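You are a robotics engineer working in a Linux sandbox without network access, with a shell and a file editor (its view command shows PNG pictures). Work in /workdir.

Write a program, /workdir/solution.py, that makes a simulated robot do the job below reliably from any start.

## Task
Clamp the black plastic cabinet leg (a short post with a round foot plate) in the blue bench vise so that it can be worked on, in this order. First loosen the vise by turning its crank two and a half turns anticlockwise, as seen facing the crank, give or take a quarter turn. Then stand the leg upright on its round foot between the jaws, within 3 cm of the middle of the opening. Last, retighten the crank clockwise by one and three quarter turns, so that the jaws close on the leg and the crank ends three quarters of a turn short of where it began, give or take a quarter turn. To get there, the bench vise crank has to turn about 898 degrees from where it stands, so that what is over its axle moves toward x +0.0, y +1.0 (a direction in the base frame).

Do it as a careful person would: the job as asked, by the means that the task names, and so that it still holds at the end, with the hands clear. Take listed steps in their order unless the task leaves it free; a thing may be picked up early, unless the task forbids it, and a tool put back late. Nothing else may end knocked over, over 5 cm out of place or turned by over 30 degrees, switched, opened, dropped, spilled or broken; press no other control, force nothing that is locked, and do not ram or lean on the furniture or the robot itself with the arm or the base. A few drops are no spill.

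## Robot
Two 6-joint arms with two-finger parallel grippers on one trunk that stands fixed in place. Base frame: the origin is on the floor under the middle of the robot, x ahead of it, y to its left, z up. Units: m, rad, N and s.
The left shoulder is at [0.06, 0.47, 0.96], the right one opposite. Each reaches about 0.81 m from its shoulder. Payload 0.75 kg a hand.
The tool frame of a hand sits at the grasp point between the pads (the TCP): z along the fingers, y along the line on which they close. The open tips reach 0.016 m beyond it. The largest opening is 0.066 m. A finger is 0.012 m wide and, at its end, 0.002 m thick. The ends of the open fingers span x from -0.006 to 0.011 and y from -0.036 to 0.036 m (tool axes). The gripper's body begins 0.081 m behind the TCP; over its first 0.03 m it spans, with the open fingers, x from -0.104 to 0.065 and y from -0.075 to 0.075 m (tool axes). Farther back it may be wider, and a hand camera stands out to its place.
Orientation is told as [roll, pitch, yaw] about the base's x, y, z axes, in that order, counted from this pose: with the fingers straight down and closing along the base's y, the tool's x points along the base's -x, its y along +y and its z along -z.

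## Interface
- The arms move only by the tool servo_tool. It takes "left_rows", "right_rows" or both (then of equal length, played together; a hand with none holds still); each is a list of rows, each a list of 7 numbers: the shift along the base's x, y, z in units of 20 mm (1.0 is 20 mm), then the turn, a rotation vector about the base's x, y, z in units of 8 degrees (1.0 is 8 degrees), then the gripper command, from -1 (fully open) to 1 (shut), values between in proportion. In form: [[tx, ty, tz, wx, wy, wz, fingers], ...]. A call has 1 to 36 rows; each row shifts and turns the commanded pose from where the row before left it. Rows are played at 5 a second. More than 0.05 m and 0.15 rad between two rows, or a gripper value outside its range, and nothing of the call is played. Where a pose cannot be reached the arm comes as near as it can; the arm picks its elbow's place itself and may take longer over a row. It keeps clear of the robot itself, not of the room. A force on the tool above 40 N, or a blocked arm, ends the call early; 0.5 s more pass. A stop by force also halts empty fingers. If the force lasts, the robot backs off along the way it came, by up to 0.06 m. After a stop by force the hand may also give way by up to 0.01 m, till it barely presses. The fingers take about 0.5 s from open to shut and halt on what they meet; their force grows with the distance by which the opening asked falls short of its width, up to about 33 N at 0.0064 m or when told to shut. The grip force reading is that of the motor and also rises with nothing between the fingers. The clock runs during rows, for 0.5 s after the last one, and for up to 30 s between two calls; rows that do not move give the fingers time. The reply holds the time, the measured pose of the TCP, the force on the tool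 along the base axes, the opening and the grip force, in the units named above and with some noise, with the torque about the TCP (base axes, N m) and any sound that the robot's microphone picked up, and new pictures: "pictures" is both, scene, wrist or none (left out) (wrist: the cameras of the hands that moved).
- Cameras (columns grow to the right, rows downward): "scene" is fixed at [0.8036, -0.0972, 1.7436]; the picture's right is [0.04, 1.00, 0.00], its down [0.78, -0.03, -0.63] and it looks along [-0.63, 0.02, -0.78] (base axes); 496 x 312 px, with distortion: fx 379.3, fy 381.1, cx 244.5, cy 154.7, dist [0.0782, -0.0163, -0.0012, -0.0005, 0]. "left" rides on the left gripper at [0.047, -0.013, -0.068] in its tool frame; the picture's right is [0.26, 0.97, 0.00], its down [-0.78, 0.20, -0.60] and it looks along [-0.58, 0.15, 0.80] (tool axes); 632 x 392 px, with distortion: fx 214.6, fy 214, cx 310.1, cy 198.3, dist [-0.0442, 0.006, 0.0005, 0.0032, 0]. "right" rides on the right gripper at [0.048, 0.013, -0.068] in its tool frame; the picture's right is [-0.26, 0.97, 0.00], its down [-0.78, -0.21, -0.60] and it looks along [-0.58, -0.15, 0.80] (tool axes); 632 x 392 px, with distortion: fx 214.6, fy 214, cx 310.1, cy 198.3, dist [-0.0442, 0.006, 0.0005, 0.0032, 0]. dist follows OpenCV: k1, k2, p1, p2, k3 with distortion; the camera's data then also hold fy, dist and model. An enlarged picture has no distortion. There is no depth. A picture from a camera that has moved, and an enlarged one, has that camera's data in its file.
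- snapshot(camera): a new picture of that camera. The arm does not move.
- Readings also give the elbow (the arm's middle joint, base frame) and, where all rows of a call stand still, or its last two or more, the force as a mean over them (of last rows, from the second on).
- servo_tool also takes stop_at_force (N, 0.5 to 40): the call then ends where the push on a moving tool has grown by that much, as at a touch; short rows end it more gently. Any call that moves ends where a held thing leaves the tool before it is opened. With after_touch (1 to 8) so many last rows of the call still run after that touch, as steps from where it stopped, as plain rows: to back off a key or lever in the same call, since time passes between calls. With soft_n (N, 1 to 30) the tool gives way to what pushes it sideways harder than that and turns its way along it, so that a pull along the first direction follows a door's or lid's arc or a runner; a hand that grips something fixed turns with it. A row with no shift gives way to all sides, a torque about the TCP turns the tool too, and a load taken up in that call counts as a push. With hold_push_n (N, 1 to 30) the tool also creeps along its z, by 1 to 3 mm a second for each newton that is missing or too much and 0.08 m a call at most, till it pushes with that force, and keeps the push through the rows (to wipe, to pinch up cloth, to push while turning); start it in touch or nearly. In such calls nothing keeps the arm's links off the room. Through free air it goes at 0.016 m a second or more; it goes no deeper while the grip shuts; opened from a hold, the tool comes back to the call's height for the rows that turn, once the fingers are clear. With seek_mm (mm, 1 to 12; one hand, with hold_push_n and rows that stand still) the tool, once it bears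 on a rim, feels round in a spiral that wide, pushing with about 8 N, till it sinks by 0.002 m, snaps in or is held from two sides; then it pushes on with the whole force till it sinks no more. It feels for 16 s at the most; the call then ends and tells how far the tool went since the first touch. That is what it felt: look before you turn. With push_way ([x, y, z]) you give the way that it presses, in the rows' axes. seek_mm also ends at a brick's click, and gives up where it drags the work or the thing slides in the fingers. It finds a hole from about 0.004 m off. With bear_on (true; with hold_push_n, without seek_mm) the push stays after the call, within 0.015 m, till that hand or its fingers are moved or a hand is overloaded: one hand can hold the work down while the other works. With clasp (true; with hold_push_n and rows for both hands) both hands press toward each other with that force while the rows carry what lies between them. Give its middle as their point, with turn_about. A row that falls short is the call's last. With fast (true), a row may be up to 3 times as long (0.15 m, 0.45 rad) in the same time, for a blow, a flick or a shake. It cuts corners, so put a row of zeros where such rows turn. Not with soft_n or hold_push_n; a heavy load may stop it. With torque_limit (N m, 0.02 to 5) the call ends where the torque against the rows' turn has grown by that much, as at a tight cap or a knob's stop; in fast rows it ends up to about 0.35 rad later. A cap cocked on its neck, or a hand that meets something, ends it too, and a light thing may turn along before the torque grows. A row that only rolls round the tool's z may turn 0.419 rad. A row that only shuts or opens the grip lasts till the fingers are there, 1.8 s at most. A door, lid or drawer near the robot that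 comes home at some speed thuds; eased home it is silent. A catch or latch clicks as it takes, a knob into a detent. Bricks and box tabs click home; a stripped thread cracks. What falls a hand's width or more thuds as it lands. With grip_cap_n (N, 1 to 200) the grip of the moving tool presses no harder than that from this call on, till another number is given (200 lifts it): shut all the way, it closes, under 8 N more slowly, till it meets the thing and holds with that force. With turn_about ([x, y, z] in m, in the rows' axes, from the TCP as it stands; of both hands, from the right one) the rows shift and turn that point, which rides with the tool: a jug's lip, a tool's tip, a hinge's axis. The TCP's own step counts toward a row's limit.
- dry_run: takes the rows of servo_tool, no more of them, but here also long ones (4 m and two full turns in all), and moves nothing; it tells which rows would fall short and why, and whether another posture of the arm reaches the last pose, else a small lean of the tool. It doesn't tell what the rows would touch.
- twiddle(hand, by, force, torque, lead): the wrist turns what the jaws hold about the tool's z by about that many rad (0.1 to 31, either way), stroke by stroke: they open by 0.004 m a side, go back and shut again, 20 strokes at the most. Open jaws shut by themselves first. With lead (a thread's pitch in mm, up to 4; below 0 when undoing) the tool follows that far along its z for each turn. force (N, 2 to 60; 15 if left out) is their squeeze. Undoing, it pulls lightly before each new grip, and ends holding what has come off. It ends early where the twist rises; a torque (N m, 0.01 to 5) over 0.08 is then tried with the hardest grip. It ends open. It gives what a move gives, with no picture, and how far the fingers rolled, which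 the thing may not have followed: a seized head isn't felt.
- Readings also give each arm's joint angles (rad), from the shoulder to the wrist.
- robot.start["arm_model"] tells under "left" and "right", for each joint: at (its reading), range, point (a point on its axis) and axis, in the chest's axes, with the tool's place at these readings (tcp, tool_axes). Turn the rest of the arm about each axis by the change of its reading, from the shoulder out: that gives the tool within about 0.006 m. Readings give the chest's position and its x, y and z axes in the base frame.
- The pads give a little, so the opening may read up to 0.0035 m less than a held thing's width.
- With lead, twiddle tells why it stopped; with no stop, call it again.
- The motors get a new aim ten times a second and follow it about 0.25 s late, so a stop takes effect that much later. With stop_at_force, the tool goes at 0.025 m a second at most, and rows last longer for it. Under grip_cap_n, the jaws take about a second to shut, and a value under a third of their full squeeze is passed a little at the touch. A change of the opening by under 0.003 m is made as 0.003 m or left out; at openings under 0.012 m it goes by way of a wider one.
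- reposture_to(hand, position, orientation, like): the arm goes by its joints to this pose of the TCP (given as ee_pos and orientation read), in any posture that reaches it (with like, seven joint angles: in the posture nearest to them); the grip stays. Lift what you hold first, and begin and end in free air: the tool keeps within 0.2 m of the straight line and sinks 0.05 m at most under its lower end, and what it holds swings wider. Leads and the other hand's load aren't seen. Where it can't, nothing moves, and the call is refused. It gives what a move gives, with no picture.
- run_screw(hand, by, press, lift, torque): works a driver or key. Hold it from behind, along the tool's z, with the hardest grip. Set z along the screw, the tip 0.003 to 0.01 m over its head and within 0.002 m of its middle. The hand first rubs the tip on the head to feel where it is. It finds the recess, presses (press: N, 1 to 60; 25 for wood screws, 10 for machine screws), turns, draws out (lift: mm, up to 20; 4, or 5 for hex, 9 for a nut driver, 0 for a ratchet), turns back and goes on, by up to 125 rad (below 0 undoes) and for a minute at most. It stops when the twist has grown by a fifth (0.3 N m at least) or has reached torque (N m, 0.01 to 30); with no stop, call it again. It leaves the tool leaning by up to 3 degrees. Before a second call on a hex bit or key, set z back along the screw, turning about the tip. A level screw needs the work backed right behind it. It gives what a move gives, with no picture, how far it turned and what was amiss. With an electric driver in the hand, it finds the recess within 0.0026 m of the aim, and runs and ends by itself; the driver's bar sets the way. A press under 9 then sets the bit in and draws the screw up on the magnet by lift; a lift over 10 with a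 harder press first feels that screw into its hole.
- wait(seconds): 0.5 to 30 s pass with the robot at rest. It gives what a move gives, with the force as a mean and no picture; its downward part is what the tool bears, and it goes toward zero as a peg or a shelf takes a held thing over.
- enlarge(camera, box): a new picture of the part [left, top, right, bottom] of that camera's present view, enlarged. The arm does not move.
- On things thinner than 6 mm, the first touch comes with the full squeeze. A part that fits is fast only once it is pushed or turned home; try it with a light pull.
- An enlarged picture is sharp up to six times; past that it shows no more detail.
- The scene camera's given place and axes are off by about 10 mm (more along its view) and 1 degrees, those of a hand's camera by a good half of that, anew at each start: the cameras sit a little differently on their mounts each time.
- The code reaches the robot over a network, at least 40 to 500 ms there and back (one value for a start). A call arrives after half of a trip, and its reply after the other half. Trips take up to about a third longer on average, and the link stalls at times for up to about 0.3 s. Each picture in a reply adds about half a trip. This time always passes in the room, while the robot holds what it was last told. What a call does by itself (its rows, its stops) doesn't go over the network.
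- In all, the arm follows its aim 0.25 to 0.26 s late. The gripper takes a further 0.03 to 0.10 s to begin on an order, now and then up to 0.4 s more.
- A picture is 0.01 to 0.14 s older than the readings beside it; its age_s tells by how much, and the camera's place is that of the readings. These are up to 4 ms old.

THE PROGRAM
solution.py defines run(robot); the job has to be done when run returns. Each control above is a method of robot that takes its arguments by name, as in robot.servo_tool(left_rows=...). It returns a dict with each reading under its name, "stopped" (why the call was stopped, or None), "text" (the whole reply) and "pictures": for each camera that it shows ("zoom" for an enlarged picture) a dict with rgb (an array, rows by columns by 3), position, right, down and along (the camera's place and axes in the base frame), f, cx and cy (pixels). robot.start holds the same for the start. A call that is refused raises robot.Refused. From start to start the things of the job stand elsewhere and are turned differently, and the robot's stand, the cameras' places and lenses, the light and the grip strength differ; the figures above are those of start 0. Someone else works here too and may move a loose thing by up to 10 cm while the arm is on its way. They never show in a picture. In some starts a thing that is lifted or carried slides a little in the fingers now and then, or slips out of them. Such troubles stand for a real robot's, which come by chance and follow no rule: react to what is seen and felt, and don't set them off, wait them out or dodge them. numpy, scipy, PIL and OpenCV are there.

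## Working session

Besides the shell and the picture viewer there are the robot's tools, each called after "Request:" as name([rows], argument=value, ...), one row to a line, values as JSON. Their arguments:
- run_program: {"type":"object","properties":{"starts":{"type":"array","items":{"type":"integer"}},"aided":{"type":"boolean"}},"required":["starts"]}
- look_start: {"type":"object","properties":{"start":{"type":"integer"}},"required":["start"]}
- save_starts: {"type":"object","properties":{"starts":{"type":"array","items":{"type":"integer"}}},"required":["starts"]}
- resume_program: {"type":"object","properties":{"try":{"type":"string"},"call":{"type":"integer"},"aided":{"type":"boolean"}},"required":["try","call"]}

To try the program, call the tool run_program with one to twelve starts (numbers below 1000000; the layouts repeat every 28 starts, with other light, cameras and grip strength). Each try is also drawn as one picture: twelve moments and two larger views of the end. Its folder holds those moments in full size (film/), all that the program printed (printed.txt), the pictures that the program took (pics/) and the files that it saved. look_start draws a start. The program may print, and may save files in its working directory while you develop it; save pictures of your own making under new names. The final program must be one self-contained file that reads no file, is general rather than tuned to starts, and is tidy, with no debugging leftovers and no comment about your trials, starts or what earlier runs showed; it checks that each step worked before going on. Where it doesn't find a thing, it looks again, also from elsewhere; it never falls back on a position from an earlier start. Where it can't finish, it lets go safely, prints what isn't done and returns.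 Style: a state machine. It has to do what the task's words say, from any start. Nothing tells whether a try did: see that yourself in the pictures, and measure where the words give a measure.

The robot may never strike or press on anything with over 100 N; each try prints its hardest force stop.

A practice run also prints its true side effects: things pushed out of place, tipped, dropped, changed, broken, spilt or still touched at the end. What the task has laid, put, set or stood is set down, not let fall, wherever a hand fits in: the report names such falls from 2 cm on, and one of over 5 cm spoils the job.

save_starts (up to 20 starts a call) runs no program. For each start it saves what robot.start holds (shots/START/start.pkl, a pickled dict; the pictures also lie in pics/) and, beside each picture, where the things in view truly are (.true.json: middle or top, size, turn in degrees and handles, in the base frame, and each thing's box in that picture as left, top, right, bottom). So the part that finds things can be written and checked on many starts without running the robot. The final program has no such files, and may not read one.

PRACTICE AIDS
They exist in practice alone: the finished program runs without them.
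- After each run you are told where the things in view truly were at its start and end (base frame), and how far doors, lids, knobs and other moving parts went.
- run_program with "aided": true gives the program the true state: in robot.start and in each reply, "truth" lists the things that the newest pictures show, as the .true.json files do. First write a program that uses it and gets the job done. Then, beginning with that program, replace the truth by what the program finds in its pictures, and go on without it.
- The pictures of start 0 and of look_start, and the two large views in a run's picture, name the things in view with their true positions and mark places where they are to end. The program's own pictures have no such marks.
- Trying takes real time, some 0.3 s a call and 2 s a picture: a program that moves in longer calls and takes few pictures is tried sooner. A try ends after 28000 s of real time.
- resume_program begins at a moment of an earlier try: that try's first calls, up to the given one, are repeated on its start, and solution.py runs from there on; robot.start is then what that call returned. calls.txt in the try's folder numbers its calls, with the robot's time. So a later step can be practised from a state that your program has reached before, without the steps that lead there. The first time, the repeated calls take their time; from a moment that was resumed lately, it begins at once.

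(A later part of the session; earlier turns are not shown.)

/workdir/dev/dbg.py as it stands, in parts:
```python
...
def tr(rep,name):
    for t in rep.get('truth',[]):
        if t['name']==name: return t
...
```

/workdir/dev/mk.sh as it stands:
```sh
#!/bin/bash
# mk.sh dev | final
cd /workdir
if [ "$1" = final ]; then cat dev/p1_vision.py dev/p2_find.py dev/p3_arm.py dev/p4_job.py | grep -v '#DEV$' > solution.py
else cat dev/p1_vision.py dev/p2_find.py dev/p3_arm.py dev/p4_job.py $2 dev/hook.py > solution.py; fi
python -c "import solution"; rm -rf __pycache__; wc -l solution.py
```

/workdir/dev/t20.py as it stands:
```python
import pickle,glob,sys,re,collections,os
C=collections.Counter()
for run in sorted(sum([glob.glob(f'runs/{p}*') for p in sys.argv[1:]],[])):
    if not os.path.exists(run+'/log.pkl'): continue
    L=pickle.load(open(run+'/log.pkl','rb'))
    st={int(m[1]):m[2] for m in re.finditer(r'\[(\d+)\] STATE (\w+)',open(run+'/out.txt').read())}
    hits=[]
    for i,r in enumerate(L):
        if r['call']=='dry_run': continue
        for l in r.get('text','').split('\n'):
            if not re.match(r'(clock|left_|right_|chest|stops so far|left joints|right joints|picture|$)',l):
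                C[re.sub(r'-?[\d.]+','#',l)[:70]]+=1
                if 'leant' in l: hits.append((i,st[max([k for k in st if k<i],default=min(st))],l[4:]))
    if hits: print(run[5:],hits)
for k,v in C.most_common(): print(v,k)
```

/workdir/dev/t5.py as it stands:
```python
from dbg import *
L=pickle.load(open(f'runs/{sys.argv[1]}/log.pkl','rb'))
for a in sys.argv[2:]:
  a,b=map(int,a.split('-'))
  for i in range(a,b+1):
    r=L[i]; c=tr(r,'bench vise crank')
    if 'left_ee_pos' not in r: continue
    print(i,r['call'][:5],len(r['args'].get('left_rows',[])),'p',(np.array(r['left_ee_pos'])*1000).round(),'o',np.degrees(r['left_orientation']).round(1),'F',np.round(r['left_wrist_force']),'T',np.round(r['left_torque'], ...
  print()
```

Request:
run_program(starts=[1173,1181,1184,1187], aided=true)

```text
start 1173: the program ran to its end; ended at 919 s after 695 calls; force stops 2, the hardest at 40 N; side effects: none; picture: runs/034_start1173/film.png
truly, at the start (base frame, m): bench vise crank middle [0.263, 0.222, 0.899], turned to 3378.0 degrees (shut 0.0, open 4200.0); cabinet leg middle [0.453, 0.003, 0.927], turned -110.0 degrees; bench vise throat top [0.43, 0.25, 0.94], turned -90.0 degrees; bench vise jaw middle [0.406, 0.25, 0.953], slid to 0.0563 (shut 0.0, open 0.07); staple gun lever middle [0.442, -0.325, 1.006], turned to -0.0 degrees (shut 0.0, open 19.0); staple gun middle [0.44, -0.34, 0.932], turned -98.0 degrees; brad nailer trigger middle [0.57, -0.678, 0.91], slid to -0.0 (shut 0.0, open 0.008); brad nailer middle [0.599, -0.692, 0.91], turned -90.0 degrees; stud finder switch middle [0.663, -0.365, 0.916], slid to 0.0 (shut 0.0, open 0.014)
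truly, at the end (base frame, m): bench vise crank middle [0.259, 0.29, 0.919], turned to 3134.9 degrees (shut 0.0, open 4200.0); cabinet leg middle [0.456, 0.253, 0.988], turned 23.0 degrees; bench vise throat top [0.43, 0.25, 0.94], turned -90.0 degrees; bench vise jaw middle [0.402, 0.25, 0.953], slid to 0.0522 (shut 0.0, open 0.07); staple gun lever middle [0.442, -0.325, 1.006], turned to -0.0 degrees (shut 0.0, open 19.0); staple gun middle [0.44, -0.34, 0.932], turned -98.0 degrees; brad nailer trigger middle [0.57, -0.678, 0.91], slid to -0.0 (shut 0.0, open 0.008); brad nailer middle [0.599, -0.692, 0.91], turned -90.0 degrees; stud finder switch middle [0.663, -0.365, 0.916], slid to 0.0 (shut 0.0, open 0.014)
truly, parts that move: bench vise crank turns from 0 (shut) to 4200 (open) degrees: 3378 at the start, 2479.4 to 3378.3 on the way, 3134.9 at the end; bench vise jaw slides from 0 (shut) to 70 (open) mm: 56.3 at the start, 41.3 to 56.3 on the way, 52.2 at the end; staple gun lever turns from 0 (shut) to 19 (open) degrees: -0 at the start, -0 to -0 on the way, -0 at the end; brad nailer trigger slides from 0 (shut) to 8 (open) mm: -0 at the start, -0 to -0 on the way, -0 at the end; stud finder switch slides from 0 (shut) to 14 (open) mm: 0 at the start, 0 to 0 on the way, 0 at the end; laser measure switch slides from 0 (shut) to 14 (open) mm: 0 at the start, 0 to 0 on the way, 0 at the end; laser measure measure key slides from 0 (shut) to 3 (open) mm: -0 at the start, -0 to -0 on the way, -0 at the end; line laser switch slides from 0 (shut) to 14 (open) mm: -0 at the start, -0 to -0 on the way, -0 at the end
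Done: the leg is clamped upright in the vise.

start 1181: the program ran to its end; ended at 971 s after 644 calls; force stops 0; side effects: none; picture: runs/034_start1181/film.png
truly, at the start (base frame, m): bench vise crank middle [0.363, 0.172, 0.899], turned to 3378.0 degrees (shut 0.0, open 4200.0); cabinet leg middle [0.55, -0.036, 0.927], turned -174.0 degrees; bench vise throat top [0.53, 0.2, 0.94], turned -90.0 degrees; bench vise jaw middle [0.506, 0.2, 0.953], slid to 0.0563 (shut 0.0, open 0.07); staple gun lever middle [0.542, -0.375, 1.006], turned to -0.0 degrees (shut 0.0, open 19.0); staple gun middle [0.54, -0.39, 0.932], turned -98.0 degrees
truly, at the end (base frame, m): bench vise crank middle [0.359, 0.241, 0.921], turned to 3138.1 degrees (shut 0.0, open 4200.0); cabinet leg middle [0.556, 0.203, 0.988], turned -67.0 degrees; bench vise throat top [0.53, 0.2, 0.94], turned -90.0 degrees; bench vise jaw middle [0.502, 0.2, 0.953], slid to 0.0523 (shut 0.0, open 0.07); staple gun lever middle [0.542, -0.375, 1.006], turned to -0.0 degrees (shut 0.0, open 19.0); staple gun middle [0.54, -0.39, 0.932], turned -98.0 degrees
truly, parts that move: bench vise crank turns from 0 (shut) to 4200 (open) degrees: 3378 at the start, 2477.9 to 3378.3 on the way, 3138.1 at the end; bench vise jaw slides from 0 (shut) to 70 (open) mm: 56.3 at the start, 41.3 to 56.3 on the way, 52.3 at the end; staple gun lever turns from 0 (shut) to 19 (open) degrees: -0 at the start, -0 to -0 on the way, -0 at the end; hinge borer feed lever turns from 0 (shut) to 60 (open) degrees: -0 at the start, -0 to -0 on the way, -0 at the end; laser measure switch slides from 0 (shut) to 14 (open) mm: 0 at the start, 0 to 0 on the way, 0 at the end; laser measure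 measure key slides from 0 (shut) to 3 (open) mm: -0 at the start, -0 to -0 on the way, -0 at the end; line laser switch slides from 0 (shut) to 14 (open) mm: -0 at the start, -0 to -0 on the way, -0 at the end; stud finder switch slides from 0 (shut) to 14 (open) mm: 0 at the start, 0 to 0 on the way, 0 at the end
Done: the leg is clamped upright in the vise.

start 1184: the program ran to its end; ended at 621 s after 366 calls; force stops 0; side effects: none; picture: runs/034_start1184/film.png
truly, at the start (base frame, m): bench vise crank middle [0.313, 0.222, 0.899], turned to 3378.0 degrees (shut 0.0, open 4200.0); cabinet leg middle [0.512, 0.078, 0.927], turned -154.0 degrees; bench vise throat top [0.48, 0.25, 0.94], turned -90.0 degrees; staple gun lever middle [0.492, -0.325, 1.006], turned to -0.0 degrees (shut 0.0, open 19.0); bench vise jaw middle [0.456, 0.25, 0.953], slid to 0.0563 (shut 0.0, open 0.07); staple gun middle [0.49, -0.34, 0.932], turned -98.0 degrees; hinge borer feed lever middle [0.648, 0.605, 1.224], turned to -0.0 degrees (shut 0.0, open 60.0)
truly, at the end (base frame, m): bench vise crank middle [0.309, 0.291, 0.92], turned to 3136.5 degrees (shut 0.0, open 4200.0); cabinet leg middle [0.506, 0.253, 0.988], turned 157.0 degrees; bench vise throat top [0.48, 0.25, 0.94], turned -90.0 degrees; staple gun lever middle [0.492, -0.325, 1.006], turned to -0.0 degrees (shut 0.0, open 19.0); bench vise jaw middle [0.452, 0.25, 0.953], slid to 0.0523 (shut 0.0, open 0.07); staple gun middle [0.49, -0.34, 0.932], turned -98.0 degrees
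truly, parts that move: bench vise crank turns from 0 (shut) to 4200 (open) degrees: 3378 at the start, 2474.3 to 3379.6 on the way, 3136.5 at the end; staple gun lever turns from 0 (shut) to 19 (open) degrees: -0 at the start, -0 to -0 on the way, -0 at the end; bench vise jaw slides from 0 (shut) to 70 (open) mm: 56.3 at the start, 41.2 to 56.3 on the way, 52.3 at the end; hinge borer feed lever turns from 0 (shut) to 60 (open) degrees: -0 at the start, -0 to -0 on the way, -0 at the end; laser measure switch slides from 0 (shut) to 14 (open) mm: 0 at the start, 0 to 0 on the way, 0 at the end; laser measure measure key slides from 0 (shut) to 3 (open) mm: -0 at the start, -0 to -0 on the way, -0 at the end; line laser switch slides from 0 (shut) to 14 (open) mm: -0 at the start, -0 to -0 on the way, -0 at the end
Done: the leg is clamped upright in the vise.

start 1187: the program ran to its end; ended at 819 s after 461 calls; force stops 0; side effects: none; picture: runs/034_start1187/film.png
truly, at the start (base frame, m): bench vise crank middle [0.363, 0.222, 0.899], turned to 3378.0 degrees (shut 0.0, open 4200.0); cabinet leg middle [0.567, 0.031, 0.927], turned -82.0 degrees; bench vise throat top [0.53, 0.25, 0.94], turned -90.0 degrees; staple gun lever middle [0.542, -0.325, 1.006], turned to -0.0 degrees (shut 0.0, open 19.0); bench vise jaw middle [0.506, 0.25, 0.953], slid to 0.0563 (shut 0.0, open 0.07); staple gun middle [0.54, -0.34, 0.932], turned -98.0 degrees
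truly, at the end (base frame, m): bench vise crank middle [0.359, 0.291, 0.921], turned to 3137.5 degrees (shut 0.0, open 4200.0); cabinet leg middle [0.556, 0.253, 0.988], turned 113.0 degrees; bench vise throat top [0.53, 0.25, 0.94], turned -90.0 degrees; staple gun lever middle [0.542, -0.325, 1.006], turned to -0.0 degrees (shut 0.0, open 19.0); bench vise jaw middle [0.502, 0.25, 0.953], slid to 0.0523 (shut 0.0, open 0.07); staple gun middle [0.54, -0.34, 0.932], turned -98.0 degrees
truly, parts that move: bench vise crank turns from 0 (shut) to 4200 (open) degrees: 3378 at the start, 2475 to 3378.3 on the way, 3137.5 at the end; staple gun lever turns from 0 (shut) to 19 (open) degrees: -0 at the start, -0 to -0 on the way, -0 at the end; bench vise jaw slides from 0 (shut) to 70 (open) mm: 56.3 at the start, 41.2 to 56.3 on the way, 52.3 at the end; hinge borer feed lever turns from 0 (shut) to 60 (open) degrees: -0 at the start, -0 to -0 on the way, -0 at the end; hinge borer quill slides from 0 (shut) to 60 (open) mm: -0 at the start, -0 to -0 on the way, -0 at the end; laser measure switch slides from 0 (shut) to 14 (open) mm: 0 at the start, 0 to 0 on the way, 0 at the end; laser measure measure key slides from 0 (shut) to 3 (open) mm: -0 at the start, -0 to -0 on the way, -0 at the end; line laser switch slides from 0 (shut) to 14 (open) mm: -0 at the start, -0 to -0 on the way, -0 at the end
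Done: the leg is clamped upright in the vise.
```

```bash
cd /workdir; export OMP_NUM_THREADS=1 OPENBLAS_NUM_THREADS=1; for r in runs/034*; do echo $r $(grep STATE $r/out.txt | awk '{print $3}' | tail -n +6 | tr '\n' ' '); grep -E 'MARK dropped|!!| put ' $r/out.txt | cut -c1-120; done; python dev/t20.py 034; grep -B3 '!!' runs/034_start1173/out.txt | cut -c1-130; bash dev/mk.sh final; python dev/lint.py | grep -v undefined; md5sum solution.py
```

```text
runs/034_start1173 find_leg pick_leg find_leg pick_leg place_leg set_down check_leg read_crank find_leg stage_leg set_down find_leg stage_leg set_down find_leg pick_leg place_leg check_leg read_crank tighten read_crank tighten read_crank check_leg
[217] MARK dropped [-27.3  16.6 212.2]
[322] put [ 1.  -1.3  0.6] true [-52.5 190.  -85.5] tilt 94 yaw 44.0 w 35.9 F [-5. -1. 29.]
[486] put [ 1.4 -2.4  1.4] true [ -37.5 -195.   -59.5] tilt 1 yaw 40.0 w 36.0 F [ 2. -4. 12.]
[598] !! ['stopped in row 6 (left hand): the force on the tool passed its limit at 40 N (the readings are from after the
[683] !! ['stopped in row 2 (left hand): the force on the tool passed its limit at 40 N (the readings are from after the
runs/034_start1181 find_leg pick_leg find_leg pick_leg place_leg set_down check_leg read_crank find_leg stage_leg set_down find_leg stage_leg set_down find_leg pick_leg place_leg check_leg read_crank tighten read_crank check_leg
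[206] MARK dropped [ -39.4 -117.4  221.5]
[270] put [ 0.5 -0.6 11.3] true [-37.5 193.  -85.5] tilt 94 yaw 1.0 w 21.0 F [ 7.  2. 16.]
[443] put [-0.1  0.5 -1.4] true [ -68.5 -212.   -58.5] tilt 3 yaw 0.0 w 36.1 F [ 1. -4. 10.]
runs/034_start1184 find_leg pick_leg find_leg pick_leg place_leg check_leg read_crank tighten read_crank check_leg
[205] MARK dropped [ -18.2 -172.8  101.7]
runs/034_start1187 find_leg pick_leg find_leg pick_leg place_leg set_down check_leg read_crank find_leg stage_leg change_hands calibrate find_leg stage_leg set_down change_hands find_leg pick_leg place_leg check_leg read_crank tighten read_crank check_leg
[202] MARK dropped [-35.3 -38.6 220.3]
[259] put [-0.  -0.3  8.3] true [ -32.5 -194.   -57.5] tilt 6 yaw 1.0 w 36.0 F [4. 7. 8.]
21 taken
2 stopped in row # (left hand): the force on the tool passed its limit a
1 heard: thud
[593]    side est 560 true 561 h-p [-10.  -9.   1.] lag [ 3. -4. -3.] F [  4. -18.  -0.] w 20.40
[595]  vise [ 7.6 20.5  0.4] [ 0.3  0.6 -1.3] yaw 2.49 gap 54.27 ang 561 sup 0.77 247
[595]    look est 561 true 561 h-p [ -8. -12.   3.] lag [ 1. -0. -5.] F [  2. -10.  -3.] w 46.40
[598] !! ['stopped in row 6 (left hand): the force on the tool passed its limit at 40 N (the readings are from after the stop); th
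--
[680]    snug est 130 true 109 h-p [-6. -9. 12.] lag [-2.  3. -6.] F [  5.  -9. -15.] w 18.40
[681]    snug est 130 true 103 h-p [-5. -9. 14.] lag [-2.  2. -7.] F [  6. -11. -21.] w 18.50
[682]    snug est 130 true 98 h-p [-5. -9. 14.] lag [-3.  1. -8.] F [  7. -14. -23.] w 18.90
[683] !! ['stopped in row 2 (left hand): the force on the tool passed its limit at 40 N (the readings are from after the stop); th
1429 solution.py
unused [] []
long []
debug []
da339652be9a01734e3a1aa4629237cd  solution.py
```

```bash
cd /workdir; export OMP_NUM_THREADS=1 OPENBLAS_NUM_THREADS=1; python dev/t5.py 034_start1173 592-600 | cut -c1-190; python dev/t5.py 027_start1121 296-300 | cut -c1-190; cat > dev/t21.py <<'E'
from dbg import *
import re,os
for run in sorted(sum([glob.glob(f'runs/{p}*') for p in sys.argv[1:]],[])):
    L=pickle.load(open(run+'/log.pkl','rb')); st={int(m[1]):m[2] for m in re.finditer(r'\[(\d+)\] STATE (\w+)',open(run+'/out.txt').read())}
    x=tr(L[0],'bench vise crank')['centre'][0]; big=[]
    for i,r in enumerate(L):
        if r['call']=='servo_tool' and 'left_rows' in r['args'] and st[max([k for k in st if k<i],default=0)] in('loosen','tighten'):
            F=np.linalg.norm(r['left_wrist_force']); c=tr(r,'bench vise crank')
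            if (F>31 or r['stopped']) and c: big.append(f"{st[max(k for k in st if k<i)][0]}{round(3240-c['now'])%360}:{'STOP' if r['stopped'] else round(F)}")
    if big: print(run[5:],x,' '.join(big))
E
python dev/t21.py 025 027 028 029 034
```

```text
592 servo 7 p [214. 211. 867.] o [ -0.9 -36.1   4.8] F [-3. -1. 15.] T [ 0.3 -0.2  0.3] w 22.8 (576, array([204., 203., 865.])) [ 82.   3.   0. 137. -50.  50. 123.]
593 servo 4 p [214. 230. 854.] o [  0.4 -36.3   3.4] F [  4. -18.  -0.] T [ 0.4 -0.1  0.3] w 20.4 (561, array([205., 221., 855.])) [ 82.   3.   0. 141. -53.  47. 126.]
594 servo 2 p [213. 233. 852.] o [  0.5 -35.8   3.8] F [  1. -10.  -1.] T [ 0.2 -0.1  0.2] w 46.4 (561, array([205., 221., 855.])) [ 81.   3.   0. 141. -53.  47. 126.]
595 servo 2 p [213. 233. 852.] o [  0.6 -35.8   3.8] F [  2. -10.  -3.] T [ 0. -0. -0.] w 46.4 (561, array([205., 221., 855.])) [ 81.   3.   0. 142. -53.  47. 126.]
596 servo 1 p [213. 235. 854.] o [  1.8 -36.    2.9] F [ -0.   3. -12.] T [-0.3  0.1 -0.2] w 46.4 (561, array([205., 221., 855.])) [ 82.   3.   0. 141. -52.  48. 125.]
597 servo 2 p [214. 235. 854.] o [  1.6 -36.    3. ] F [  1.  -1. -10.] T [-0.2  0.2 -0.1] w 31.5 (561, array([205., 221., 855.])) [ 82.   2.   0. 141. -52.  48. 125.]
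598 servo 20 p [214. 247. 850.] o [  2.5 -35.6   1.8] F [ 2.  9. -4.] T [ 0.3 -0.1  0.1] w 32.0 (552, array([205., 233., 852.])) [ 81.   1.   0. 144. -53.  47. 125.]
599 servo 2 p [214. 246. 851.] o [  2.5 -35.8   1.9] F [-0. 10. -1.] T [-0.2  0.3 -0.1] w 45.9 (552, array([205., 233., 852.])) [ 81.   1.   0. 144. -53.  47. 125.]
600 servo 16 p [ 214.  240. 1074.] o [  3.9 -35.6   0.8] F [ -0.  -1. -10.] T [-0.3 -0.1 -0.2] w 45.9 (552, array([205., 233., 852.])) [ 81. -21.   0. 116. -36.  85.  86.]

296 servo 2 p [205. 329. 934.] o [  1.1 -34.6  -4.2] F [1. 0. 3.] T [0.1 0.1 0.1] w 46.4 (442, array([207., 329., 941.])) [ 77. -35.   0. 153. -40.  59.  93.]
297 servo 2 p [205. 333. 935.] o [  1.2 -34.5  -2.4] F [ 1.  4. -2.] T [-0.2  0.2 -0.1] w 46.4 (442, array([207., 329., 941.])) [ 77. -35.   0. 153. -39.  60.  94.]
298 servo 5 p [205. 329. 936.] o [  0.7 -34.5  -2.7] F [ 3. -5. -1.] T [-0.1  0.1 -0.1] w 20.5 (442, array([207., 329., 942.])) [ 77. -35.   0. 153. -39.  60.  94.]
299 servo 8 p [204. 318. 968.] o [  2.  -34.2  -4.8] F [ 1. -3.  4.] T [0.4 0.1 0.2] w 20.5 (418, array([207., 318., 972.])) [ 78. -36.   0. 147. -37.  66.  88.]
300 servo 2 p [204. 318. 968.] o [  2.  -34.3  -4.8] F [ 3. -3.  0.] T [-0.2  0.1 -0.1] w 45.5 (418, array([207., 318., 972.])) [ 78. -36.   0. 147. -37.  66.  88.]

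025_start1008 0.263 t95:35
025_start1020 0.313 t96:31
025_start1025 0.363 l242:32 t95:32
025_start1027 0.313 t96:34
025_start1032 0.313 t94:34
025_start1034 0.363 l240:34
025_start1035 0.313 t94:33
027_start1121 0.263 t58:STOP t94:STOP
027_start1126 0.213 t59:35 t95:35
027_start1131 0.363 l246:32
027_start1137 0.363 t95:32
027_start1139 0.313 l249:31 t95:36
027_start1142 0.313 t96:32
027_start1144 0.313 t96:31
027_start1147 0.313 t94:33
028_start1150 0.313 l241:36 l242:34 t95:36
028_start1153 0.363 t95:32
028_start1156 0.313 l248:32
028_start1162 0.313 l250:32 l250:32 t95:34
029_start1159 0.363 t95:35
029_start1176 0.263 t63:32
034_start1173 0.263 t192:STOP t94:STOP
034_start1181 0.363 t84:32 t65:32 t38:32 t96:35
034_start1184 0.313 t78:36 t95:33
034_start1187 0.363 l247:32 l254:32 t65:31 t96:36
```

Request:
run_program(starts=[2016,2017,2018,2019,2020,2021,2022,2023,2024,2025,2026,2027])

```text
start 2016: the program ran to its end; ended at 600 s after 386 calls; force stops 1, the hardest at 40 N; side effects: none; picture: runs/035_start2016/film.png
truly, at the start (base frame, m): bench vise crank middle [0.263, 0.172, 0.899], turned to 3378.0 degrees (shut 0.0, open 4200.0); cabinet leg middle [0.425, 0.066, 0.927], turned 96.0 degrees; bench vise throat top [0.43, 0.2, 0.94], turned -90.0 degrees; staple gun lever middle [0.442, -0.375, 1.006], turned to -0.0 degrees (shut 0.0, open 19.0); bench vise jaw middle [0.406, 0.2, 0.953], slid to 0.0563 (shut 0.0, open 0.07); staple gun middle [0.44, -0.39, 0.932], turned -98.0 degrees; hinge borer quill middle [0.68, 0.63, 1.105], slid to -0.0 (shut 0.0, open 0.06); hinge borer bit middle [0.68, 0.63, 1.012], turned to 0.0 degrees (shut 0.0, open 360.0); stud finder switch middle [0.663, -0.415, 0.916], slid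 to 0.0 (shut 0.0, open 0.014)
truly, at the end (base frame, m): bench vise crank middle [0.259, 0.241, 0.92], turned to 3136.5 degrees (shut 0.0, open 4200.0); cabinet leg middle [0.456, 0.202, 0.988], turned 23.0 degrees; bench vise throat top [0.43, 0.2, 0.94], turned -90.0 degrees; staple gun lever middle [0.442, -0.375, 1.006], turned to -0.0 degrees (shut 0.0, open 19.0); bench vise jaw middle [0.402, 0.2, 0.953], slid to 0.0523 (shut 0.0, open 0.07); staple gun middle [0.44, -0.39, 0.932], turned -98.0 degrees; stud finder switch middle [0.663, -0.415, 0.916], slid to 0.0 (shut 0.0, open 0.014)
truly, parts that move: bench vise crank turns from 0 (shut) to 4200 (open) degrees: 3378 at the start, 2476 to 3378.5 on the way, 3136.5 at the end; staple gun lever turns from 0 (shut) to 19 (open) degrees: -0 at the start, -0 to -0 on the way, -0 at the end; bench vise jaw slides from 0 (shut) to 70 (open) mm: 56.3 at the start, 41.3 to 56.3 on the way, 52.3 at the end; hinge borer quill slides from 0 (shut) to 60 (open) mm: -0 at the start, -0 to -0 on the way, -0 at the end; hinge borer bit turns from 0 (shut) to 360 (open) degrees: 0 at the start, 0 to 0 on the way, 0 at the end; stud finder switch slides from 0 (shut) to 14 (open) mm: 0 at the start, 0 to 0 on the way, 0 at the end; laser measure switch slides from 0 (shut) to 14 (open) mm: 0 at the start, 0 to 0 on the way, 0 at the end; laser measure measure key slides from 0 (shut) to 3 (open) mm: -0 at the start, -0 to -0 on the way, -0 at the end
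Done: the leg is clamped upright in the vise.

start 2017: the program ran to its end; ended at 787 s after 398 calls; force stops 1, the hardest at 40 N; side effects: none; picture: runs/035_start2017/film.png
truly, at the start (base frame, m): bench vise crank middle [0.263, 0.222, 0.899], turned to 3378.0 degrees (shut 0.0, open 4200.0); cabinet leg middle [0.451, 0.033, 0.927], turned 105.0 degrees; bench vise throat top [0.43, 0.25, 0.94], turned -90.0 degrees; staple gun lever middle [0.442, -0.325, 1.006], turned to -0.0 degrees (shut 0.0, open 19.0); bench vise jaw middle [0.406, 0.25, 0.953], slid to 0.0563 (shut 0.0, open 0.07); hinge borer feed lever middle [0.598, 0.605, 1.224], turned to -0.0 degrees (shut 0.0, open 60.0); staple gun middle [0.44, -0.34, 0.932], turned -98.0 degrees; hinge borer quill middle [0.68, 0.68, 1.105], slid to -0.0 (shut 0.0, open 0.06); hinge borer bit middle [0.68, 0.68, 1.012], turned to 0.0 degrees (shut 0.0, open 360.0); brad nailer trigger middle [0.57, -0.678, 0.91], slid to -0.0 (shut 0.0, open 0.008); brad nailer middle [0.599, -0.692, 0.91], turned -90.0 degrees; stud finder switch middle [0.663, -0.365, 0.916], slid to 0.0 (shut 0.0, open 0.014)
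truly, at the end (base frame, m): bench vise crank middle [0.259, 0.291, 0.92], turned to 3135.9 degrees (shut 0.0, open 4200.0); cabinet leg middle [0.456, 0.253, 0.988], turned 67.0 degrees; bench vise throat top [0.43, 0.25, 0.94], turned -90.0 degrees; staple gun lever middle [0.442, -0.325, 1.006], turned to -0.0 degrees (shut 0.0, open 19.0); bench vise jaw middle [0.402, 0.25, 0.953], slid to 0.0523 (shut 0.0, open 0.07); staple gun middle [0.44, -0.34, 0.932], turned -98.0 degrees; brad nailer trigger middle [0.57, -0.678, 0.91], slid to -0.0 (shut 0.0, open 0.008); brad nailer middle [0.599, -0.692, 0.91], turned -90.0 degrees; stud finder switch middle [0.663, -0.365, 0.916], slid to 0.0 (shut 0.0, open 0.014)
truly, parts that move: bench vise crank turns from 0 (shut) to 4200 (open) degrees: 3378 at the start, 2476.8 to 3378 on the way, 3135.9 at the end; staple gun lever turns from 0 (shut) to 19 (open) degrees: -0 at the start, -0 to -0 on the way, -0 at the end; bench vise jaw slides from 0 (shut) to 70 (open) mm: 56.3 at the start, 41.3 to 56.3 on the way, 52.3 at the end; hinge borer feed lever turns from 0 (shut) to 60 (open) degrees: -0 at the start, -0 to -0 on the way, -0 at the end; hinge borer quill slides from 0 (shut) to 60 (open) mm: -0 at the start, -0 to -0 on the way, -0 at the end; hinge borer bit turns from 0 (shut) to 360 (open) degrees: 0 at the start, 0 to 0 on the way, 0 at the end; brad nailer trigger slides from 0 (shut) to 8 (open) mm: -0 at the start, -0 to -0 on the way, -0 at the end; stud finder switch slides from 0 (shut) to 14 (open) mm: 0 at the start, 0 to 0 on the way, 0 at the end
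Done: the leg is clamped upright in the vise.

start 2018: the program ran to its end; ended at 645 s after 359 calls; force stops 1, the hardest at 40 N; side effects: none; picture: runs/035_start2018/film.png
truly, at the start (base frame, m): bench vise crank middle [0.313, 0.272, 0.899], turned to 3378.0 degrees (shut 0.0, open 4200.0); cabinet leg middle [0.501, 0.109, 0.927], turned 167.0 degrees; bench vise throat top [0.48, 0.3, 0.94], turned -90.0 degrees; bench vise jaw middle [0.456, 0.3, 0.953], slid to 0.0563 (shut 0.0, open 0.07); staple gun lever middle [0.492, -0.275, 1.006], turned to -0.0 degrees (shut 0.0, open 19.0); staple gun middle [0.49, -0.29, 0.932], turned -98.0 degrees; brad nailer trigger middle [0.62, -0.628, 0.91], slid to -0.0 (shut 0.0, open 0.008); brad nailer middle [0.649, -0.642, 0.91], turned -90.0 degrees
truly, at the end (base frame, m): bench vise crank middle [0.309, 0.34, 0.919], turned to 3134.7 degrees (shut 0.0, open 4200.0); cabinet leg middle [0.506, 0.303, 0.988], turned 113.0 degrees; bench vise throat top [0.48, 0.3, 0.94], turned -90.0 degrees; bench vise jaw middle [0.452, 0.3, 0.953], slid to 0.0522 (shut 0.0, open 0.07); staple gun lever middle [0.492, -0.275, 1.006], turned to -0.0 degrees (shut 0.0, open 19.0); staple gun middle [0.49, -0.29, 0.932], turned -98.0 degrees; brad nailer trigger middle [0.62, -0.628, 0.91], slid to -0.0 (shut 0.0, open 0.008); brad nailer middle [0.649, -0.642, 0.91], turned -90.0 degrees
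truly, parts that move: bench vise crank turns from 0 (shut) to 4200 (open) degrees: 3378 at the start, 2480.4 to 3378 on the way, 3134.7 at the end; bench vise jaw slides from 0 (shut) to 70 (open) mm: 56.3 at the start, 41.3 to 56.3 on the way, 52.2 at the end; staple gun lever turns from 0 (shut) to 19 (open) degrees: -0 at the start, -0 to -0 on the way, -0 at the end; brad nailer trigger slides from 0 (shut) to 8 (open) mm: -0 at the start, -0 to -0 on the way, -0 at the end; hinge borer feed lever turns from 0 (shut) to 60 (open) degrees: -0 at the start, -0 to -0 on the way, -0 at the end; laser measure measure key slides from 0 (shut) to 3 (open) mm: -0 at the start, -0 to -0 on the way, -0 at the end; laser measure switch slides from 0 (shut) to 14 (open) mm: 0 at the start, 0 to 0 on the way, 0 at the end; line laser switch slides from 0 (shut) to 14 (open) mm: -0 at the start, -0 to -0 on the way, -0 at the end
Done: the leg is clamped upright in the vise.

start 2019: the program ran to its end; ended at 614 s after 365 calls; force stops 0; side effects: none; picture: runs/035_start2019/film.png
truly, at the start (base frame, m): bench vise crank middle [0.363, 0.172, 0.899], turned to 3378.0 degrees (shut 0.0, open 4200.0); cabinet leg middle [0.55, -0.028, 0.927], turned -115.0 degrees; bench vise throat top [0.53, 0.2, 0.94], turned -90.0 degrees; staple gun lever middle [0.542, -0.375, 1.006], turned to -0.0 degrees (shut 0.0, open 19.0); bench vise jaw middle [0.506, 0.2, 0.953], slid to 0.0563 (shut 0.0, open 0.07); staple gun middle [0.54, -0.39, 0.932], turned -98.0 degrees
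truly, at the end (base frame, m): bench vise crank middle [0.359, 0.241, 0.921], turned to 3138.2 degrees (shut 0.0, open 4200.0); cabinet leg middle [0.556, 0.202, 0.988], turned -157.0 degrees; bench vise throat top [0.53, 0.2, 0.94], turned -90.0 degrees; staple gun lever middle [0.542, -0.375, 1.006], turned to -0.0 degrees (shut 0.0, open 19.0); bench vise jaw middle [0.502, 0.2, 0.953], slid to 0.0523 (shut 0.0, open 0.07); staple gun middle [0.54, -0.39, 0.932], turned -98.0 degrees
truly, parts that move: bench vise crank turns from 0 (shut) to 4200 (open) degrees: 3378 at the start, 2477.2 to 3378.1 on the way, 3138.2 at the end; staple gun lever turns from 0 (shut) to 19 (open) degrees: -0 at the start, -0 to -0 on the way, -0 at the end; bench vise jaw slides from 0 (shut) to 70 (open) mm: 56.3 at the start, 41.3 to 56.3 on the way, 52.3 at the end; hinge borer feed lever turns from 0 (shut) to 60 (open) degrees: -0 at the start, -0 to -0 on the way, -0 at the end; hinge borer quill slides from 0 (shut) to 60 (open) mm: -0 at the start, -0 to -0 on the way, -0 at the end; hinge borer bit turns from 0 (shut) to 360 (open) degrees: 0 at the start, 0 to 0 on the way, 0 at the end; laser measure switch slides from 0 (shut) to 14 (open) mm: 0 at the start, 0 to 0 on the way, 0 at the end; laser measure measure key slides from 0 (shut) to 3 (open) mm: -0 at the start, -0 to -0 on the way, -0 at the end
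Done: the leg is clamped upright in the vise.

start 2020: the program ran to its end; ended at 576 s after 358 calls; force stops 0; side effects: none; picture: runs/035_start2020/film.png
truly, at the start (base frame, m): bench vise crank middle [0.263, 0.172, 0.899], turned to 3378.0 degrees (shut 0.0, open 4200.0); cabinet leg middle [0.468, -0.032, 0.927], turned -79.0 degrees; bench vise throat top [0.43, 0.2, 0.94], turned -90.0 degrees; staple gun lever middle [0.442, -0.375, 1.006], turned to -0.0 degrees (shut 0.0, open 19.0); staple gun middle [0.44, -0.39, 0.932], turned -98.0 degrees; bench vise jaw middle [0.406, 0.2, 0.953], slid to 0.0563 (shut 0.0, open 0.07); hinge borer feed lever middle [0.598, 0.555, 1.224], turned to -0.0 degrees (shut 0.0, open 60.0); stud finder switch middle [0.663, -0.415, 0.916], slid to 0.0 (shut 0.0, open 0.014)
truly, at the end (base frame, m): bench vise crank middle [0.259, 0.241, 0.921], turned to 3137.0 degrees (shut 0.0, open 4200.0); cabinet leg middle [0.456, 0.202, 0.988], turned -113.0 degrees; bench vise throat top [0.43, 0.2, 0.94], turned -90.0 degrees; staple gun lever middle [0.442, -0.375, 1.006], turned to -0.0 degrees (shut 0.0, open 19.0); bench vise jaw middle [0.402, 0.2, 0.953], slid to 0.0523 (shut 0.0, open 0.07); staple gun middle [0.44, -0.39, 0.932], turned -98.0 degrees; stud finder switch middle [0.663, -0.415, 0.916], slid to 0.0 (shut 0.0, open 0.014)
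truly, parts that move: bench vise crank turns from 0 (shut) to 4200 (open) degrees: 3378 at the start, 2478.2 to 3378.3 on the way, 3137 at the end; staple gun lever turns from 0 (shut) to 19 (open) degrees: -0 at the start, -0 to -0 on the way, -0 at the end; bench vise jaw slides from 0 (shut) to 70 (open) mm: 56.3 at the start, 41.3 to 56.3 on the way, 52.3 at the end; hinge borer feed lever turns from 0 (shut) to 60 (open) degrees: -0 at the start, -0 to -0 on the way, -0 at the end; stud finder switch slides from 0 (shut) to 14 (open) mm: 0 at the start, 0 to 0 on the way, 0 at the end; laser measure switch slides from 0 (shut) to 14 (open) mm: 0 at the start, 0 to 0 on the way, 0 at the end; laser measure measure key slides from 0 (shut) to 3 (open) mm: -0 at the start, -0 to -0 on the way, -0 at the end; line laser switch slides from 0 (shut) to 14 (open) mm: -0 at the start, -0 to -0 on the way, -0 at the end
Done: the leg is clamped upright in the vise.

start 2021: the program ran to its end; ended at 642 s after 351 calls; force stops 0; side effects: none; picture: runs/035_start2021/film.png
truly, at the start (base frame, m): bench vise crank middle [0.363, 0.172, 0.899], turned to 3378.0 degrees (shut 0.0, open 4200.0); cabinet leg middle [0.55, -0.036, 0.927], turned -174.0 degrees; bench vise throat top [0.53, 0.2, 0.94], turned -90.0 degrees; bench vise jaw middle [0.506, 0.2, 0.953], slid to 0.0563 (shut 0.0, open 0.07); staple gun lever middle [0.542, -0.375, 1.006], turned to -0.0 degrees (shut 0.0, open 19.0); staple gun middle [0.54, -0.39, 0.932], turned -98.0 degrees; hinge borer feed lever middle [0.698, 0.555, 1.224], turned to -0.0 degrees (shut 0.0, open 60.0)
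truly, at the end (base frame, m): bench vise crank middle [0.359, 0.241, 0.921], turned to 3137.7 degrees (shut 0.0, open 4200.0); cabinet leg middle [0.556, 0.202, 0.988], turned 157.0 degrees; bench vise throat top [0.53, 0.2, 0.94], turned -90.0 degrees; bench vise jaw middle [0.502, 0.2, 0.953], slid to 0.0523 (shut 0.0, open 0.07); staple gun lever middle [0.542, -0.375, 1.006], turned to -0.0 degrees (shut 0.0, open 19.0); staple gun middle [0.54, -0.39, 0.932], turned -98.0 degrees
truly, parts that move: bench vise crank turns from 0 (shut) to 4200 (open) degrees: 3378 at the start, 2479.9 to 3378.1 on the way, 3137.7 at the end; bench vise jaw slides from 0 (shut) to 70 (open) mm: 56.3 at the start, 41.3 to 56.3 on the way, 52.3 at the end; staple gun lever turns from 0 (shut) to 19 (open) degrees: -0 at the start, -0 to -0 on the way, -0 at the end; hinge borer feed lever turns from 0 (shut) to 60 (open) degrees: -0 at the start, -0 to -0 on the way, -0 at the end; hinge borer switch slides from 0 (shut) to 14 (open) mm: -0 at the start, -0 to -0 on the way, -0 at the end; hinge borer quill slides from 0 (shut) to 60 (open) mm: -0 at the start, -0 to -0 on the way, -0 at the end; laser measure switch slides from 0 (shut) to 14 (open) mm: 0 at the start, 0 to 0 on the way, 0 at the end; laser measure measure key slides from 0 (shut) to 3 (open) mm: -0 at the start, -0 to -0 on the way, -0 at the end
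Done: the leg is clamped upright in the vise.

start 2022: the program ran to its end; ended at 570 s after 343 calls; force stops 0; side effects: none; picture: runs/035_start2022/film.png
truly, at the start (base frame, m): bench vise crank middle [0.213, 0.222, 0.899], turned to 3378.0 degrees (shut 0.0, open 4200.0); cabinet leg middle [0.372, 0.054, 0.927], turned -15.0 degrees; bench vise throat top [0.38, 0.25, 0.94], turned -90.0 degrees; staple gun lever middle [0.392, -0.325, 1.006], turned to -0.0 degrees (shut 0.0, open 19.0); bench vise jaw middle [0.356, 0.25, 0.953], slid to 0.0563 (shut 0.0, open 0.07); staple gun middle [0.39, -0.34, 0.932], turned -98.0 degrees; hinge borer feed lever middle [0.548, 0.605, 1.224], turned to -0.0 degrees (shut 0.0, open 60.0); brad nailer middle [0.549, -0.692, 0.91], turned -90.0 degrees; stud finder switch middle [0.613, -0.365, 0.916], slid to 0.0 (shut 0.0, open 0.014); brad box middle [0.64, -0.54, 0.894], turned -100.0 degrees; stud finder middle [0.64, -0.37, 0.896], turned -100.0 degrees
truly, at the end (base frame, m): bench vise crank middle [0.209, 0.29, 0.918], turned to 3132.8 degrees (shut 0.0, open 4200.0); cabinet leg middle [0.406, 0.251, 0.988], turned -67.0 degrees; bench vise throat top [0.38, 0.25, 0.94], turned -90.0 degrees; staple gun lever middle [0.392, -0.325, 1.006], turned to -0.0 degrees (shut 0.0, open 19.0); bench vise jaw middle [0.352, 0.25, 0.953], slid to 0.0522 (shut 0.0, open 0.07); staple gun middle [0.39, -0.34, 0.932], turned -98.0 degrees; brad nailer middle [0.549, -0.692, 0.91], turned -90.0 degrees; stud finder switch middle [0.613, -0.365, 0.916], slid to 0.0 (shut 0.0, open 0.014); brad box middle [0.64, -0.54, 0.894], turned -100.0 degrees; stud finder middle [0.64, -0.37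, 0.896], turned -100.0 degrees
truly, parts that move: bench vise crank turns from 0 (shut) to 4200 (open) degrees: 3378 at the start, 2478 to 3378.2 on the way, 3132.8 at the end; staple gun lever turns from 0 (shut) to 19 (open) degrees: -0 at the start, -0 to -0 on the way, -0 at the end; bench vise jaw slides from 0 (shut) to 70 (open) mm: 56.3 at the start, 41.3 to 56.3 on the way, 52.2 at the end; hinge borer feed lever turns from 0 (shut) to 60 (open) degrees: -0 at the start, -0 to -0 on the way, -0 at the end; stud finder switch slides from 0 (shut) to 14 (open) mm: 0 at the start, 0 to 0 on the way, 0 at the end; laser measure switch slides from 0 (shut) to 14 (open) mm: 0 at the start, 0 to 0 on the way, 0 at the end; laser measure measure key slides from 0 (shut) to 3 (open) mm: -0 at the start, -0 to -0 on the way, -0 at the end; line laser switch slides from 0 (shut) to 14 (open) mm: -0 at the start, -0 to -0 on the way, -0 at the end
Done: the leg is clamped upright in the vise.

start 2023: the program ran to its end; ended at 610 s after 372 calls; force stops 1, the hardest at 40 N; side effects: none; picture: runs/035_start2023/film.png
truly, at the start (base frame, m): bench vise crank middle [0.313, 0.272, 0.899], turned to 3378.0 degrees (shut 0.0, open 4200.0); cabinet leg middle [0.483, 0.073, 0.927], turned 79.0 degrees; bench vise throat top [0.48, 0.3, 0.94], turned -90.0 degrees; bench vise jaw middle [0.456, 0.3, 0.953], slid to 0.0563 (shut 0.0, open 0.07); staple gun lever middle [0.492, -0.275, 1.006], turned to -0.0 degrees (shut 0.0, open 19.0); staple gun middle [0.49, -0.29, 0.932], turned -98.0 degrees; brad nailer trigger middle [0.62, -0.628, 0.91], slid to -0.0 (shut 0.0, open 0.008); brad nailer middle [0.649, -0.642, 0.91],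 turned -90.0 degrees
truly, at the end (base frame, m): bench vise crank middle [0.309, 0.341, 0.921], turned to 3137.3 degrees (shut 0.0, open 4200.0); cabinet leg middle [0.506, 0.303, 0.988], turned 23.0 degrees; bench vise throat top [0.48, 0.3, 0.94], turned -90.0 degrees; bench vise jaw middle [0.452, 0.3, 0.953], slid to 0.0523 (shut 0.0, open 0.07); staple gun lever middle [0.492, -0.275, 1.006], turned to -0.0 degrees (shut 0.0, open 19.0); staple gun middle [0.49, -0.29, 0.932], turned -98.0 degrees; brad nailer trigger middle [0.62, -0.628, 0.91], slid to -0.0 (shut 0.0, open 0.008); brad nailer middle [0.649, -0.642, 0.91], turned -90.0 degrees
truly, parts that move: bench vise crank turns from 0 (shut) to 4200 (open) degrees: 3378 at the start, 2477.5 to 3378.3 on the way, 3137.3 at the end; bench vise jaw slides from 0 (shut) to 70 (open) mm: 56.3 at the start, 41.3 to 56.3 on the way, 52.3 at the end; staple gun lever turns from 0 (shut) to 19 (open) degrees: -0 at the start, -0 to -0 on the way, -0 at the end; brad nailer trigger slides from 0 (shut) to 8 (open) mm: -0 at the start, -0 to -0 on the way, -0 at the end; laser measure switch slides from 0 (shut) to 14 (open) mm: 0 at the start, 0 to 0 on the way, 0 at the end; line laser switch slides from 0 (shut) to 14 (open) mm: -0 at the start, -0 to -0 on the way, -0 at the end; laser measure measure key slides from 0 (shut) to 3 (open) mm: -0 at the start, -0 to -0 on the way, -0 at the end; hinge borer feed lever turns from 0 (shut) to 60 (open) degrees: -0 at the start, -0 to -0 on the way, -0 at the end
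Done: the leg is clamped upright in the vise.

start 2024: the program ran to its end; ended at 594 s after 367 calls; force stops 0; side effects: none; picture: runs/035_start2024/film.png
truly, at the start (base frame, m): bench vise crank middle [0.313, 0.222, 0.899], turned to 3378.0 degrees (shut 0.0, open 4200.0); cabinet leg middle [0.512, 0.078, 0.927], turned -154.0 degrees; bench vise throat top [0.48, 0.25, 0.94], turned -90.0 degrees; staple gun lever middle [0.492, -0.325, 1.006], turned to -0.0 degrees (shut 0.0, open 19.0); bench vise jaw middle [0.456, 0.25, 0.953], slid to 0.0563 (shut 0.0, open 0.07); staple gun middle [0.49, -0.34, 0.932], turned -98.0 degrees; hinge borer feed lever middle [0.648, 0.605, 1.224], turned to -0.0 degrees (shut 0.0, open 60.0); hinge borer switch middle [0.664, 0.7, 1.143], slid to -0.0 (shut 0.0, open 0.014); hinge borer quill middle [0.73, 0.68, 1.105], slid to -0.0 (shut 0.0, open 0.06)
truly, at the end (base frame, m): bench vise crank middle [0.309, 0.291, 0.921], turned to 3137.2 degrees (shut 0.0, open 4200.0); cabinet leg middle [0.506, 0.253, 0.988], turned 157.0 degrees; bench vise throat top [0.48, 0.25, 0.94], turned -90.0 degrees; staple gun lever middle [0.492, -0.325, 1.006], turned to -0.0 degrees (shut 0.0, open 19.0); bench vise jaw middle [0.452, 0.25, 0.953], slid to 0.0523 (shut 0.0, open 0.07); staple gun middle [0.49, -0.34, 0.932], turned -98.0 degrees
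truly, parts that move: bench vise crank turns from 0 (shut) to 4200 (open) degrees: 3378 at the start, 2476.2 to 3378.7 on the way, 3137.2 at the end; staple gun lever turns from 0 (shut) to 19 (open) degrees: -0 at the start, -0 to -0 on the way, -0 at the end; bench vise jaw slides from 0 (shut) to 70 (open) mm: 56.3 at the start, 41.3 to 56.3 on the way, 52.3 at the end; hinge borer feed lever turns from 0 (shut) to 60 (open) degrees: -0 at the start, -0 to -0 on the way, -0 at the end; hinge borer switch slides from 0 (shut) to 14 (open) mm: -0 at the start, -0 to -0 on the way, -0 at the end; hinge borer quill slides from 0 (shut) to 60 (open) mm: -0 at the start, -0 to -0 on the way, -0 at the end; laser measure switch slides from 0 (shut) to 14 (open) mm: 0 at the start, 0 to 0 on the way, 0 at the end; laser measure measure key slides from 0 (shut) to 3 (open) mm: -0 at the start, -0 to -0 on the way, -0 at the end
Done: the leg is clamped upright in the vise.

start 2025: the program ran to its end; ended at 730 s after 361 calls; force stops 0; side effects: none; picture: runs/035_start2025/film.png
truly, at the start (base frame, m): bench vise crank middle [0.313, 0.222, 0.899], turned to 3378.0 degrees (shut 0.0, open 4200.0); cabinet leg middle [0.515, 0.095, 0.927], turned -99.0 degrees; bench vise throat top [0.48, 0.25, 0.94], turned -90.0 degrees; staple gun lever middle [0.492, -0.325, 1.006], turned to -0.0 degrees (shut 0.0, open 19.0); staple gun middle [0.49, -0.34, 0.932], turned -98.0 degrees; bench vise jaw middle [0.456, 0.25, 0.953], slid to 0.0563 (shut 0.0, open 0.07); hinge borer feed lever middle [0.648, 0.605, 1.224], turned to -0.0 degrees (shut 0.0, open 60.0)
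truly, at the end (base frame, m): bench vise crank middle [0.309, 0.291, 0.92], turned to 3136.0 degrees (shut 0.0, open 4200.0); cabinet leg middle [0.506, 0.252, 0.988], turned -157.0 degrees; bench vise throat top [0.48, 0.25, 0.94], turned -90.0 degrees; staple gun lever middle [0.492, -0.325, 1.006], turned to -0.0 degrees (shut 0.0, open 19.0); staple gun middle [0.49, -0.34, 0.932], turned -98.0 degrees; bench vise jaw middle [0.452, 0.25, 0.953], slid to 0.0523 (shut 0.0, open 0.07)
truly, parts that move: bench vise crank turns from 0 (shut) to 4200 (open) degrees: 3378 at the start, 2476.1 to 3379 on the way, 3136 at the end; staple gun lever turns from 0 (shut) to 19 (open) degrees: -0 at the start, -0 to -0 on the way, -0 at the end; bench vise jaw slides from 0 (shut) to 70 (open) mm: 56.3 at the start, 41.3 to 56.3 on the way, 52.3 at the end; hinge borer feed lever turns from 0 (shut) to 60 (open) degrees: -0 at the start, -0 to -0 on the way, -0 at the end; laser measure switch slides from 0 (shut) to 14 (open) mm: 0 at the start, 0 to 0 on the way, 0 at the end; laser measure measure key slides from 0 (shut) to 3 (open) mm: -0 at the start, -0 to -0 on the way, -0 at the end; line laser switch slides from 0 (shut) to 14 (open) mm: -0 at the start, -0 to -0 on the way, -0 at the end
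Done: the leg is clamped upright in the vise.

start 2026: the program ran to its end; ended at 706 s after 361 calls; force stops 0; side effects: none; picture: runs/035_start2026/film.png
truly, at the start (base frame, m): bench vise crank middle [0.363, 0.222, 0.899], turned to 3378.0 degrees (shut 0.0, open 4200.0); cabinet leg middle [0.534, 0.067, 0.927], turned -15.0 degrees; bench vise throat top [0.53, 0.25, 0.94], turned -90.0 degrees; bench vise jaw middle [0.506, 0.25, 0.953], slid to 0.0563 (shut 0.0, open 0.07); staple gun lever middle [0.542, -0.325, 1.006], turned to -0.0 degrees (shut 0.0, open 19.0); staple gun middle [0.54, -0.34, 0.932], turned -98.0 degrees
truly, at the end (base frame, m): bench vise crank middle [0.359, 0.291, 0.92], turned to 3136.5 degrees (shut 0.0, open 4200.0); cabinet leg middle [0.556, 0.253, 0.988], turned -23.0 degrees; bench vise throat top [0.53, 0.25, 0.94], turned -90.0 degrees; bench vise jaw middle [0.502, 0.25, 0.953], slid to 0.0523 (shut 0.0, open 0.07); staple gun lever middle [0.542, -0.325, 1.006], turned to -0.0 degrees (shut 0.0, open 19.0); staple gun middle [0.54, -0.34, 0.932], turned -98.0 degrees
truly, parts that move: bench vise crank turns from 0 (shut) to 4200 (open) degrees: 3378 at the start, 2479.8 to 3378.9 on the way, 3136.5 at the end; bench vise jaw slides from 0 (shut) to 70 (open) mm: 56.3 at the start, 41.3 to 56.3 on the way, 52.3 at the end; staple gun lever turns from 0 (shut) to 19 (open) degrees: -0 at the start, -0 to -0 on the way, -0 at the end; hinge borer feed lever turns from 0 (shut) to 60 (open) degrees: -0 at the start, -0 to -0 on the way, -0 at the end; hinge borer quill slides from 0 (shut) to 60 (open) mm: -0 at the start, -0 to -0 on the way, -0 at the end; hinge borer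 bit turns from 0 (shut) to 360 (open) degrees: 0 at the start, 0 to 0 on the way, 0 at the end; laser measure switch slides from 0 (shut) to 14 (open) mm: 0 at the start, 0 to 0 on the way, 0 at the end; laser measure measure key slides from 0 (shut) to 3 (open) mm: -0 at the start, -0 to -0 on the way, -0 at the end
Done: the leg is clamped upright in the vise.

start 2027: the program ran to its end; ended at 580 s after 348 calls; force stops 0; side effects: none; picture: runs/035_start2027/film.png
truly, at the start (base frame, m): bench vise crank middle [0.363, 0.222, 0.899], turned to 3378.0 degrees (shut 0.0, open 4200.0); cabinet leg middle [0.567, 0.031, 0.927], turned -82.0 degrees; bench vise throat top [0.53, 0.25, 0.94], turned -90.0 degrees; staple gun lever middle [0.542, -0.325, 1.006], turned to -0.0 degrees (shut 0.0, open 19.0); staple gun middle [0.54, -0.34, 0.932], turned -98.0 degrees; bench vise jaw middle [0.506, 0.25, 0.953], slid to 0.0563 (shut 0.0, open 0.07)
truly, at the end (base frame, m): bench vise crank middle [0.359, 0.291, 0.921], turned to 3137.3 degrees (shut 0.0, open 4200.0); cabinet leg middle [0.556, 0.255, 0.988], turned -113.0 degrees; bench vise throat top [0.53, 0.25, 0.94], turned -90.0 degrees; staple gun lever middle [0.542, -0.325, 1.006], turned to -0.0 degrees (shut 0.0, open 19.0); bench vise jaw middle [0.502, 0.25, 0.953], slid to 0.0523 (shut 0.0, open 0.07); staple gun middle [0.54, -0.34, 0.932], turned -98.0 degrees
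truly, parts that move: bench vise crank turns from 0 (shut) to 4200 (open) degrees: 3378 at the start, 2480.8 to 3378.8 on the way, 3137.3 at the end; staple gun lever turns from 0 (shut) to 19 (open) degrees: -0 at the start, -0 to -0 on the way, -0 at the end; bench vise jaw slides from 0 (shut) to 70 (open) mm: 56.3 at the start, 41.3 to 56.3 on the way, 52.3 at the end; hinge borer feed lever turns from 0 (shut) to 60 (open) degrees: -0 at the start, -0 to -0 on the way, -0 at the end; laser measure switch slides from 0 (shut) to 14 (open) mm: 0 at the start, 0 to 0 on the way, 0 at the end; laser measure measure key slides from 0 (shut) to 3 (open) mm: -0 at the start, -0 to -0 on the way, -0 at the end; line laser switch slides from 0 (shut) to 14 (open) mm: -0 at the start, -0 to -0 on the way, -0 at the end; stud finder switch slides from 0 (shut) to 14 (open) mm: 0 at the start, 0 to 0 on the way, 0 at the end
Done: the leg is clamped upright in the vise.
```

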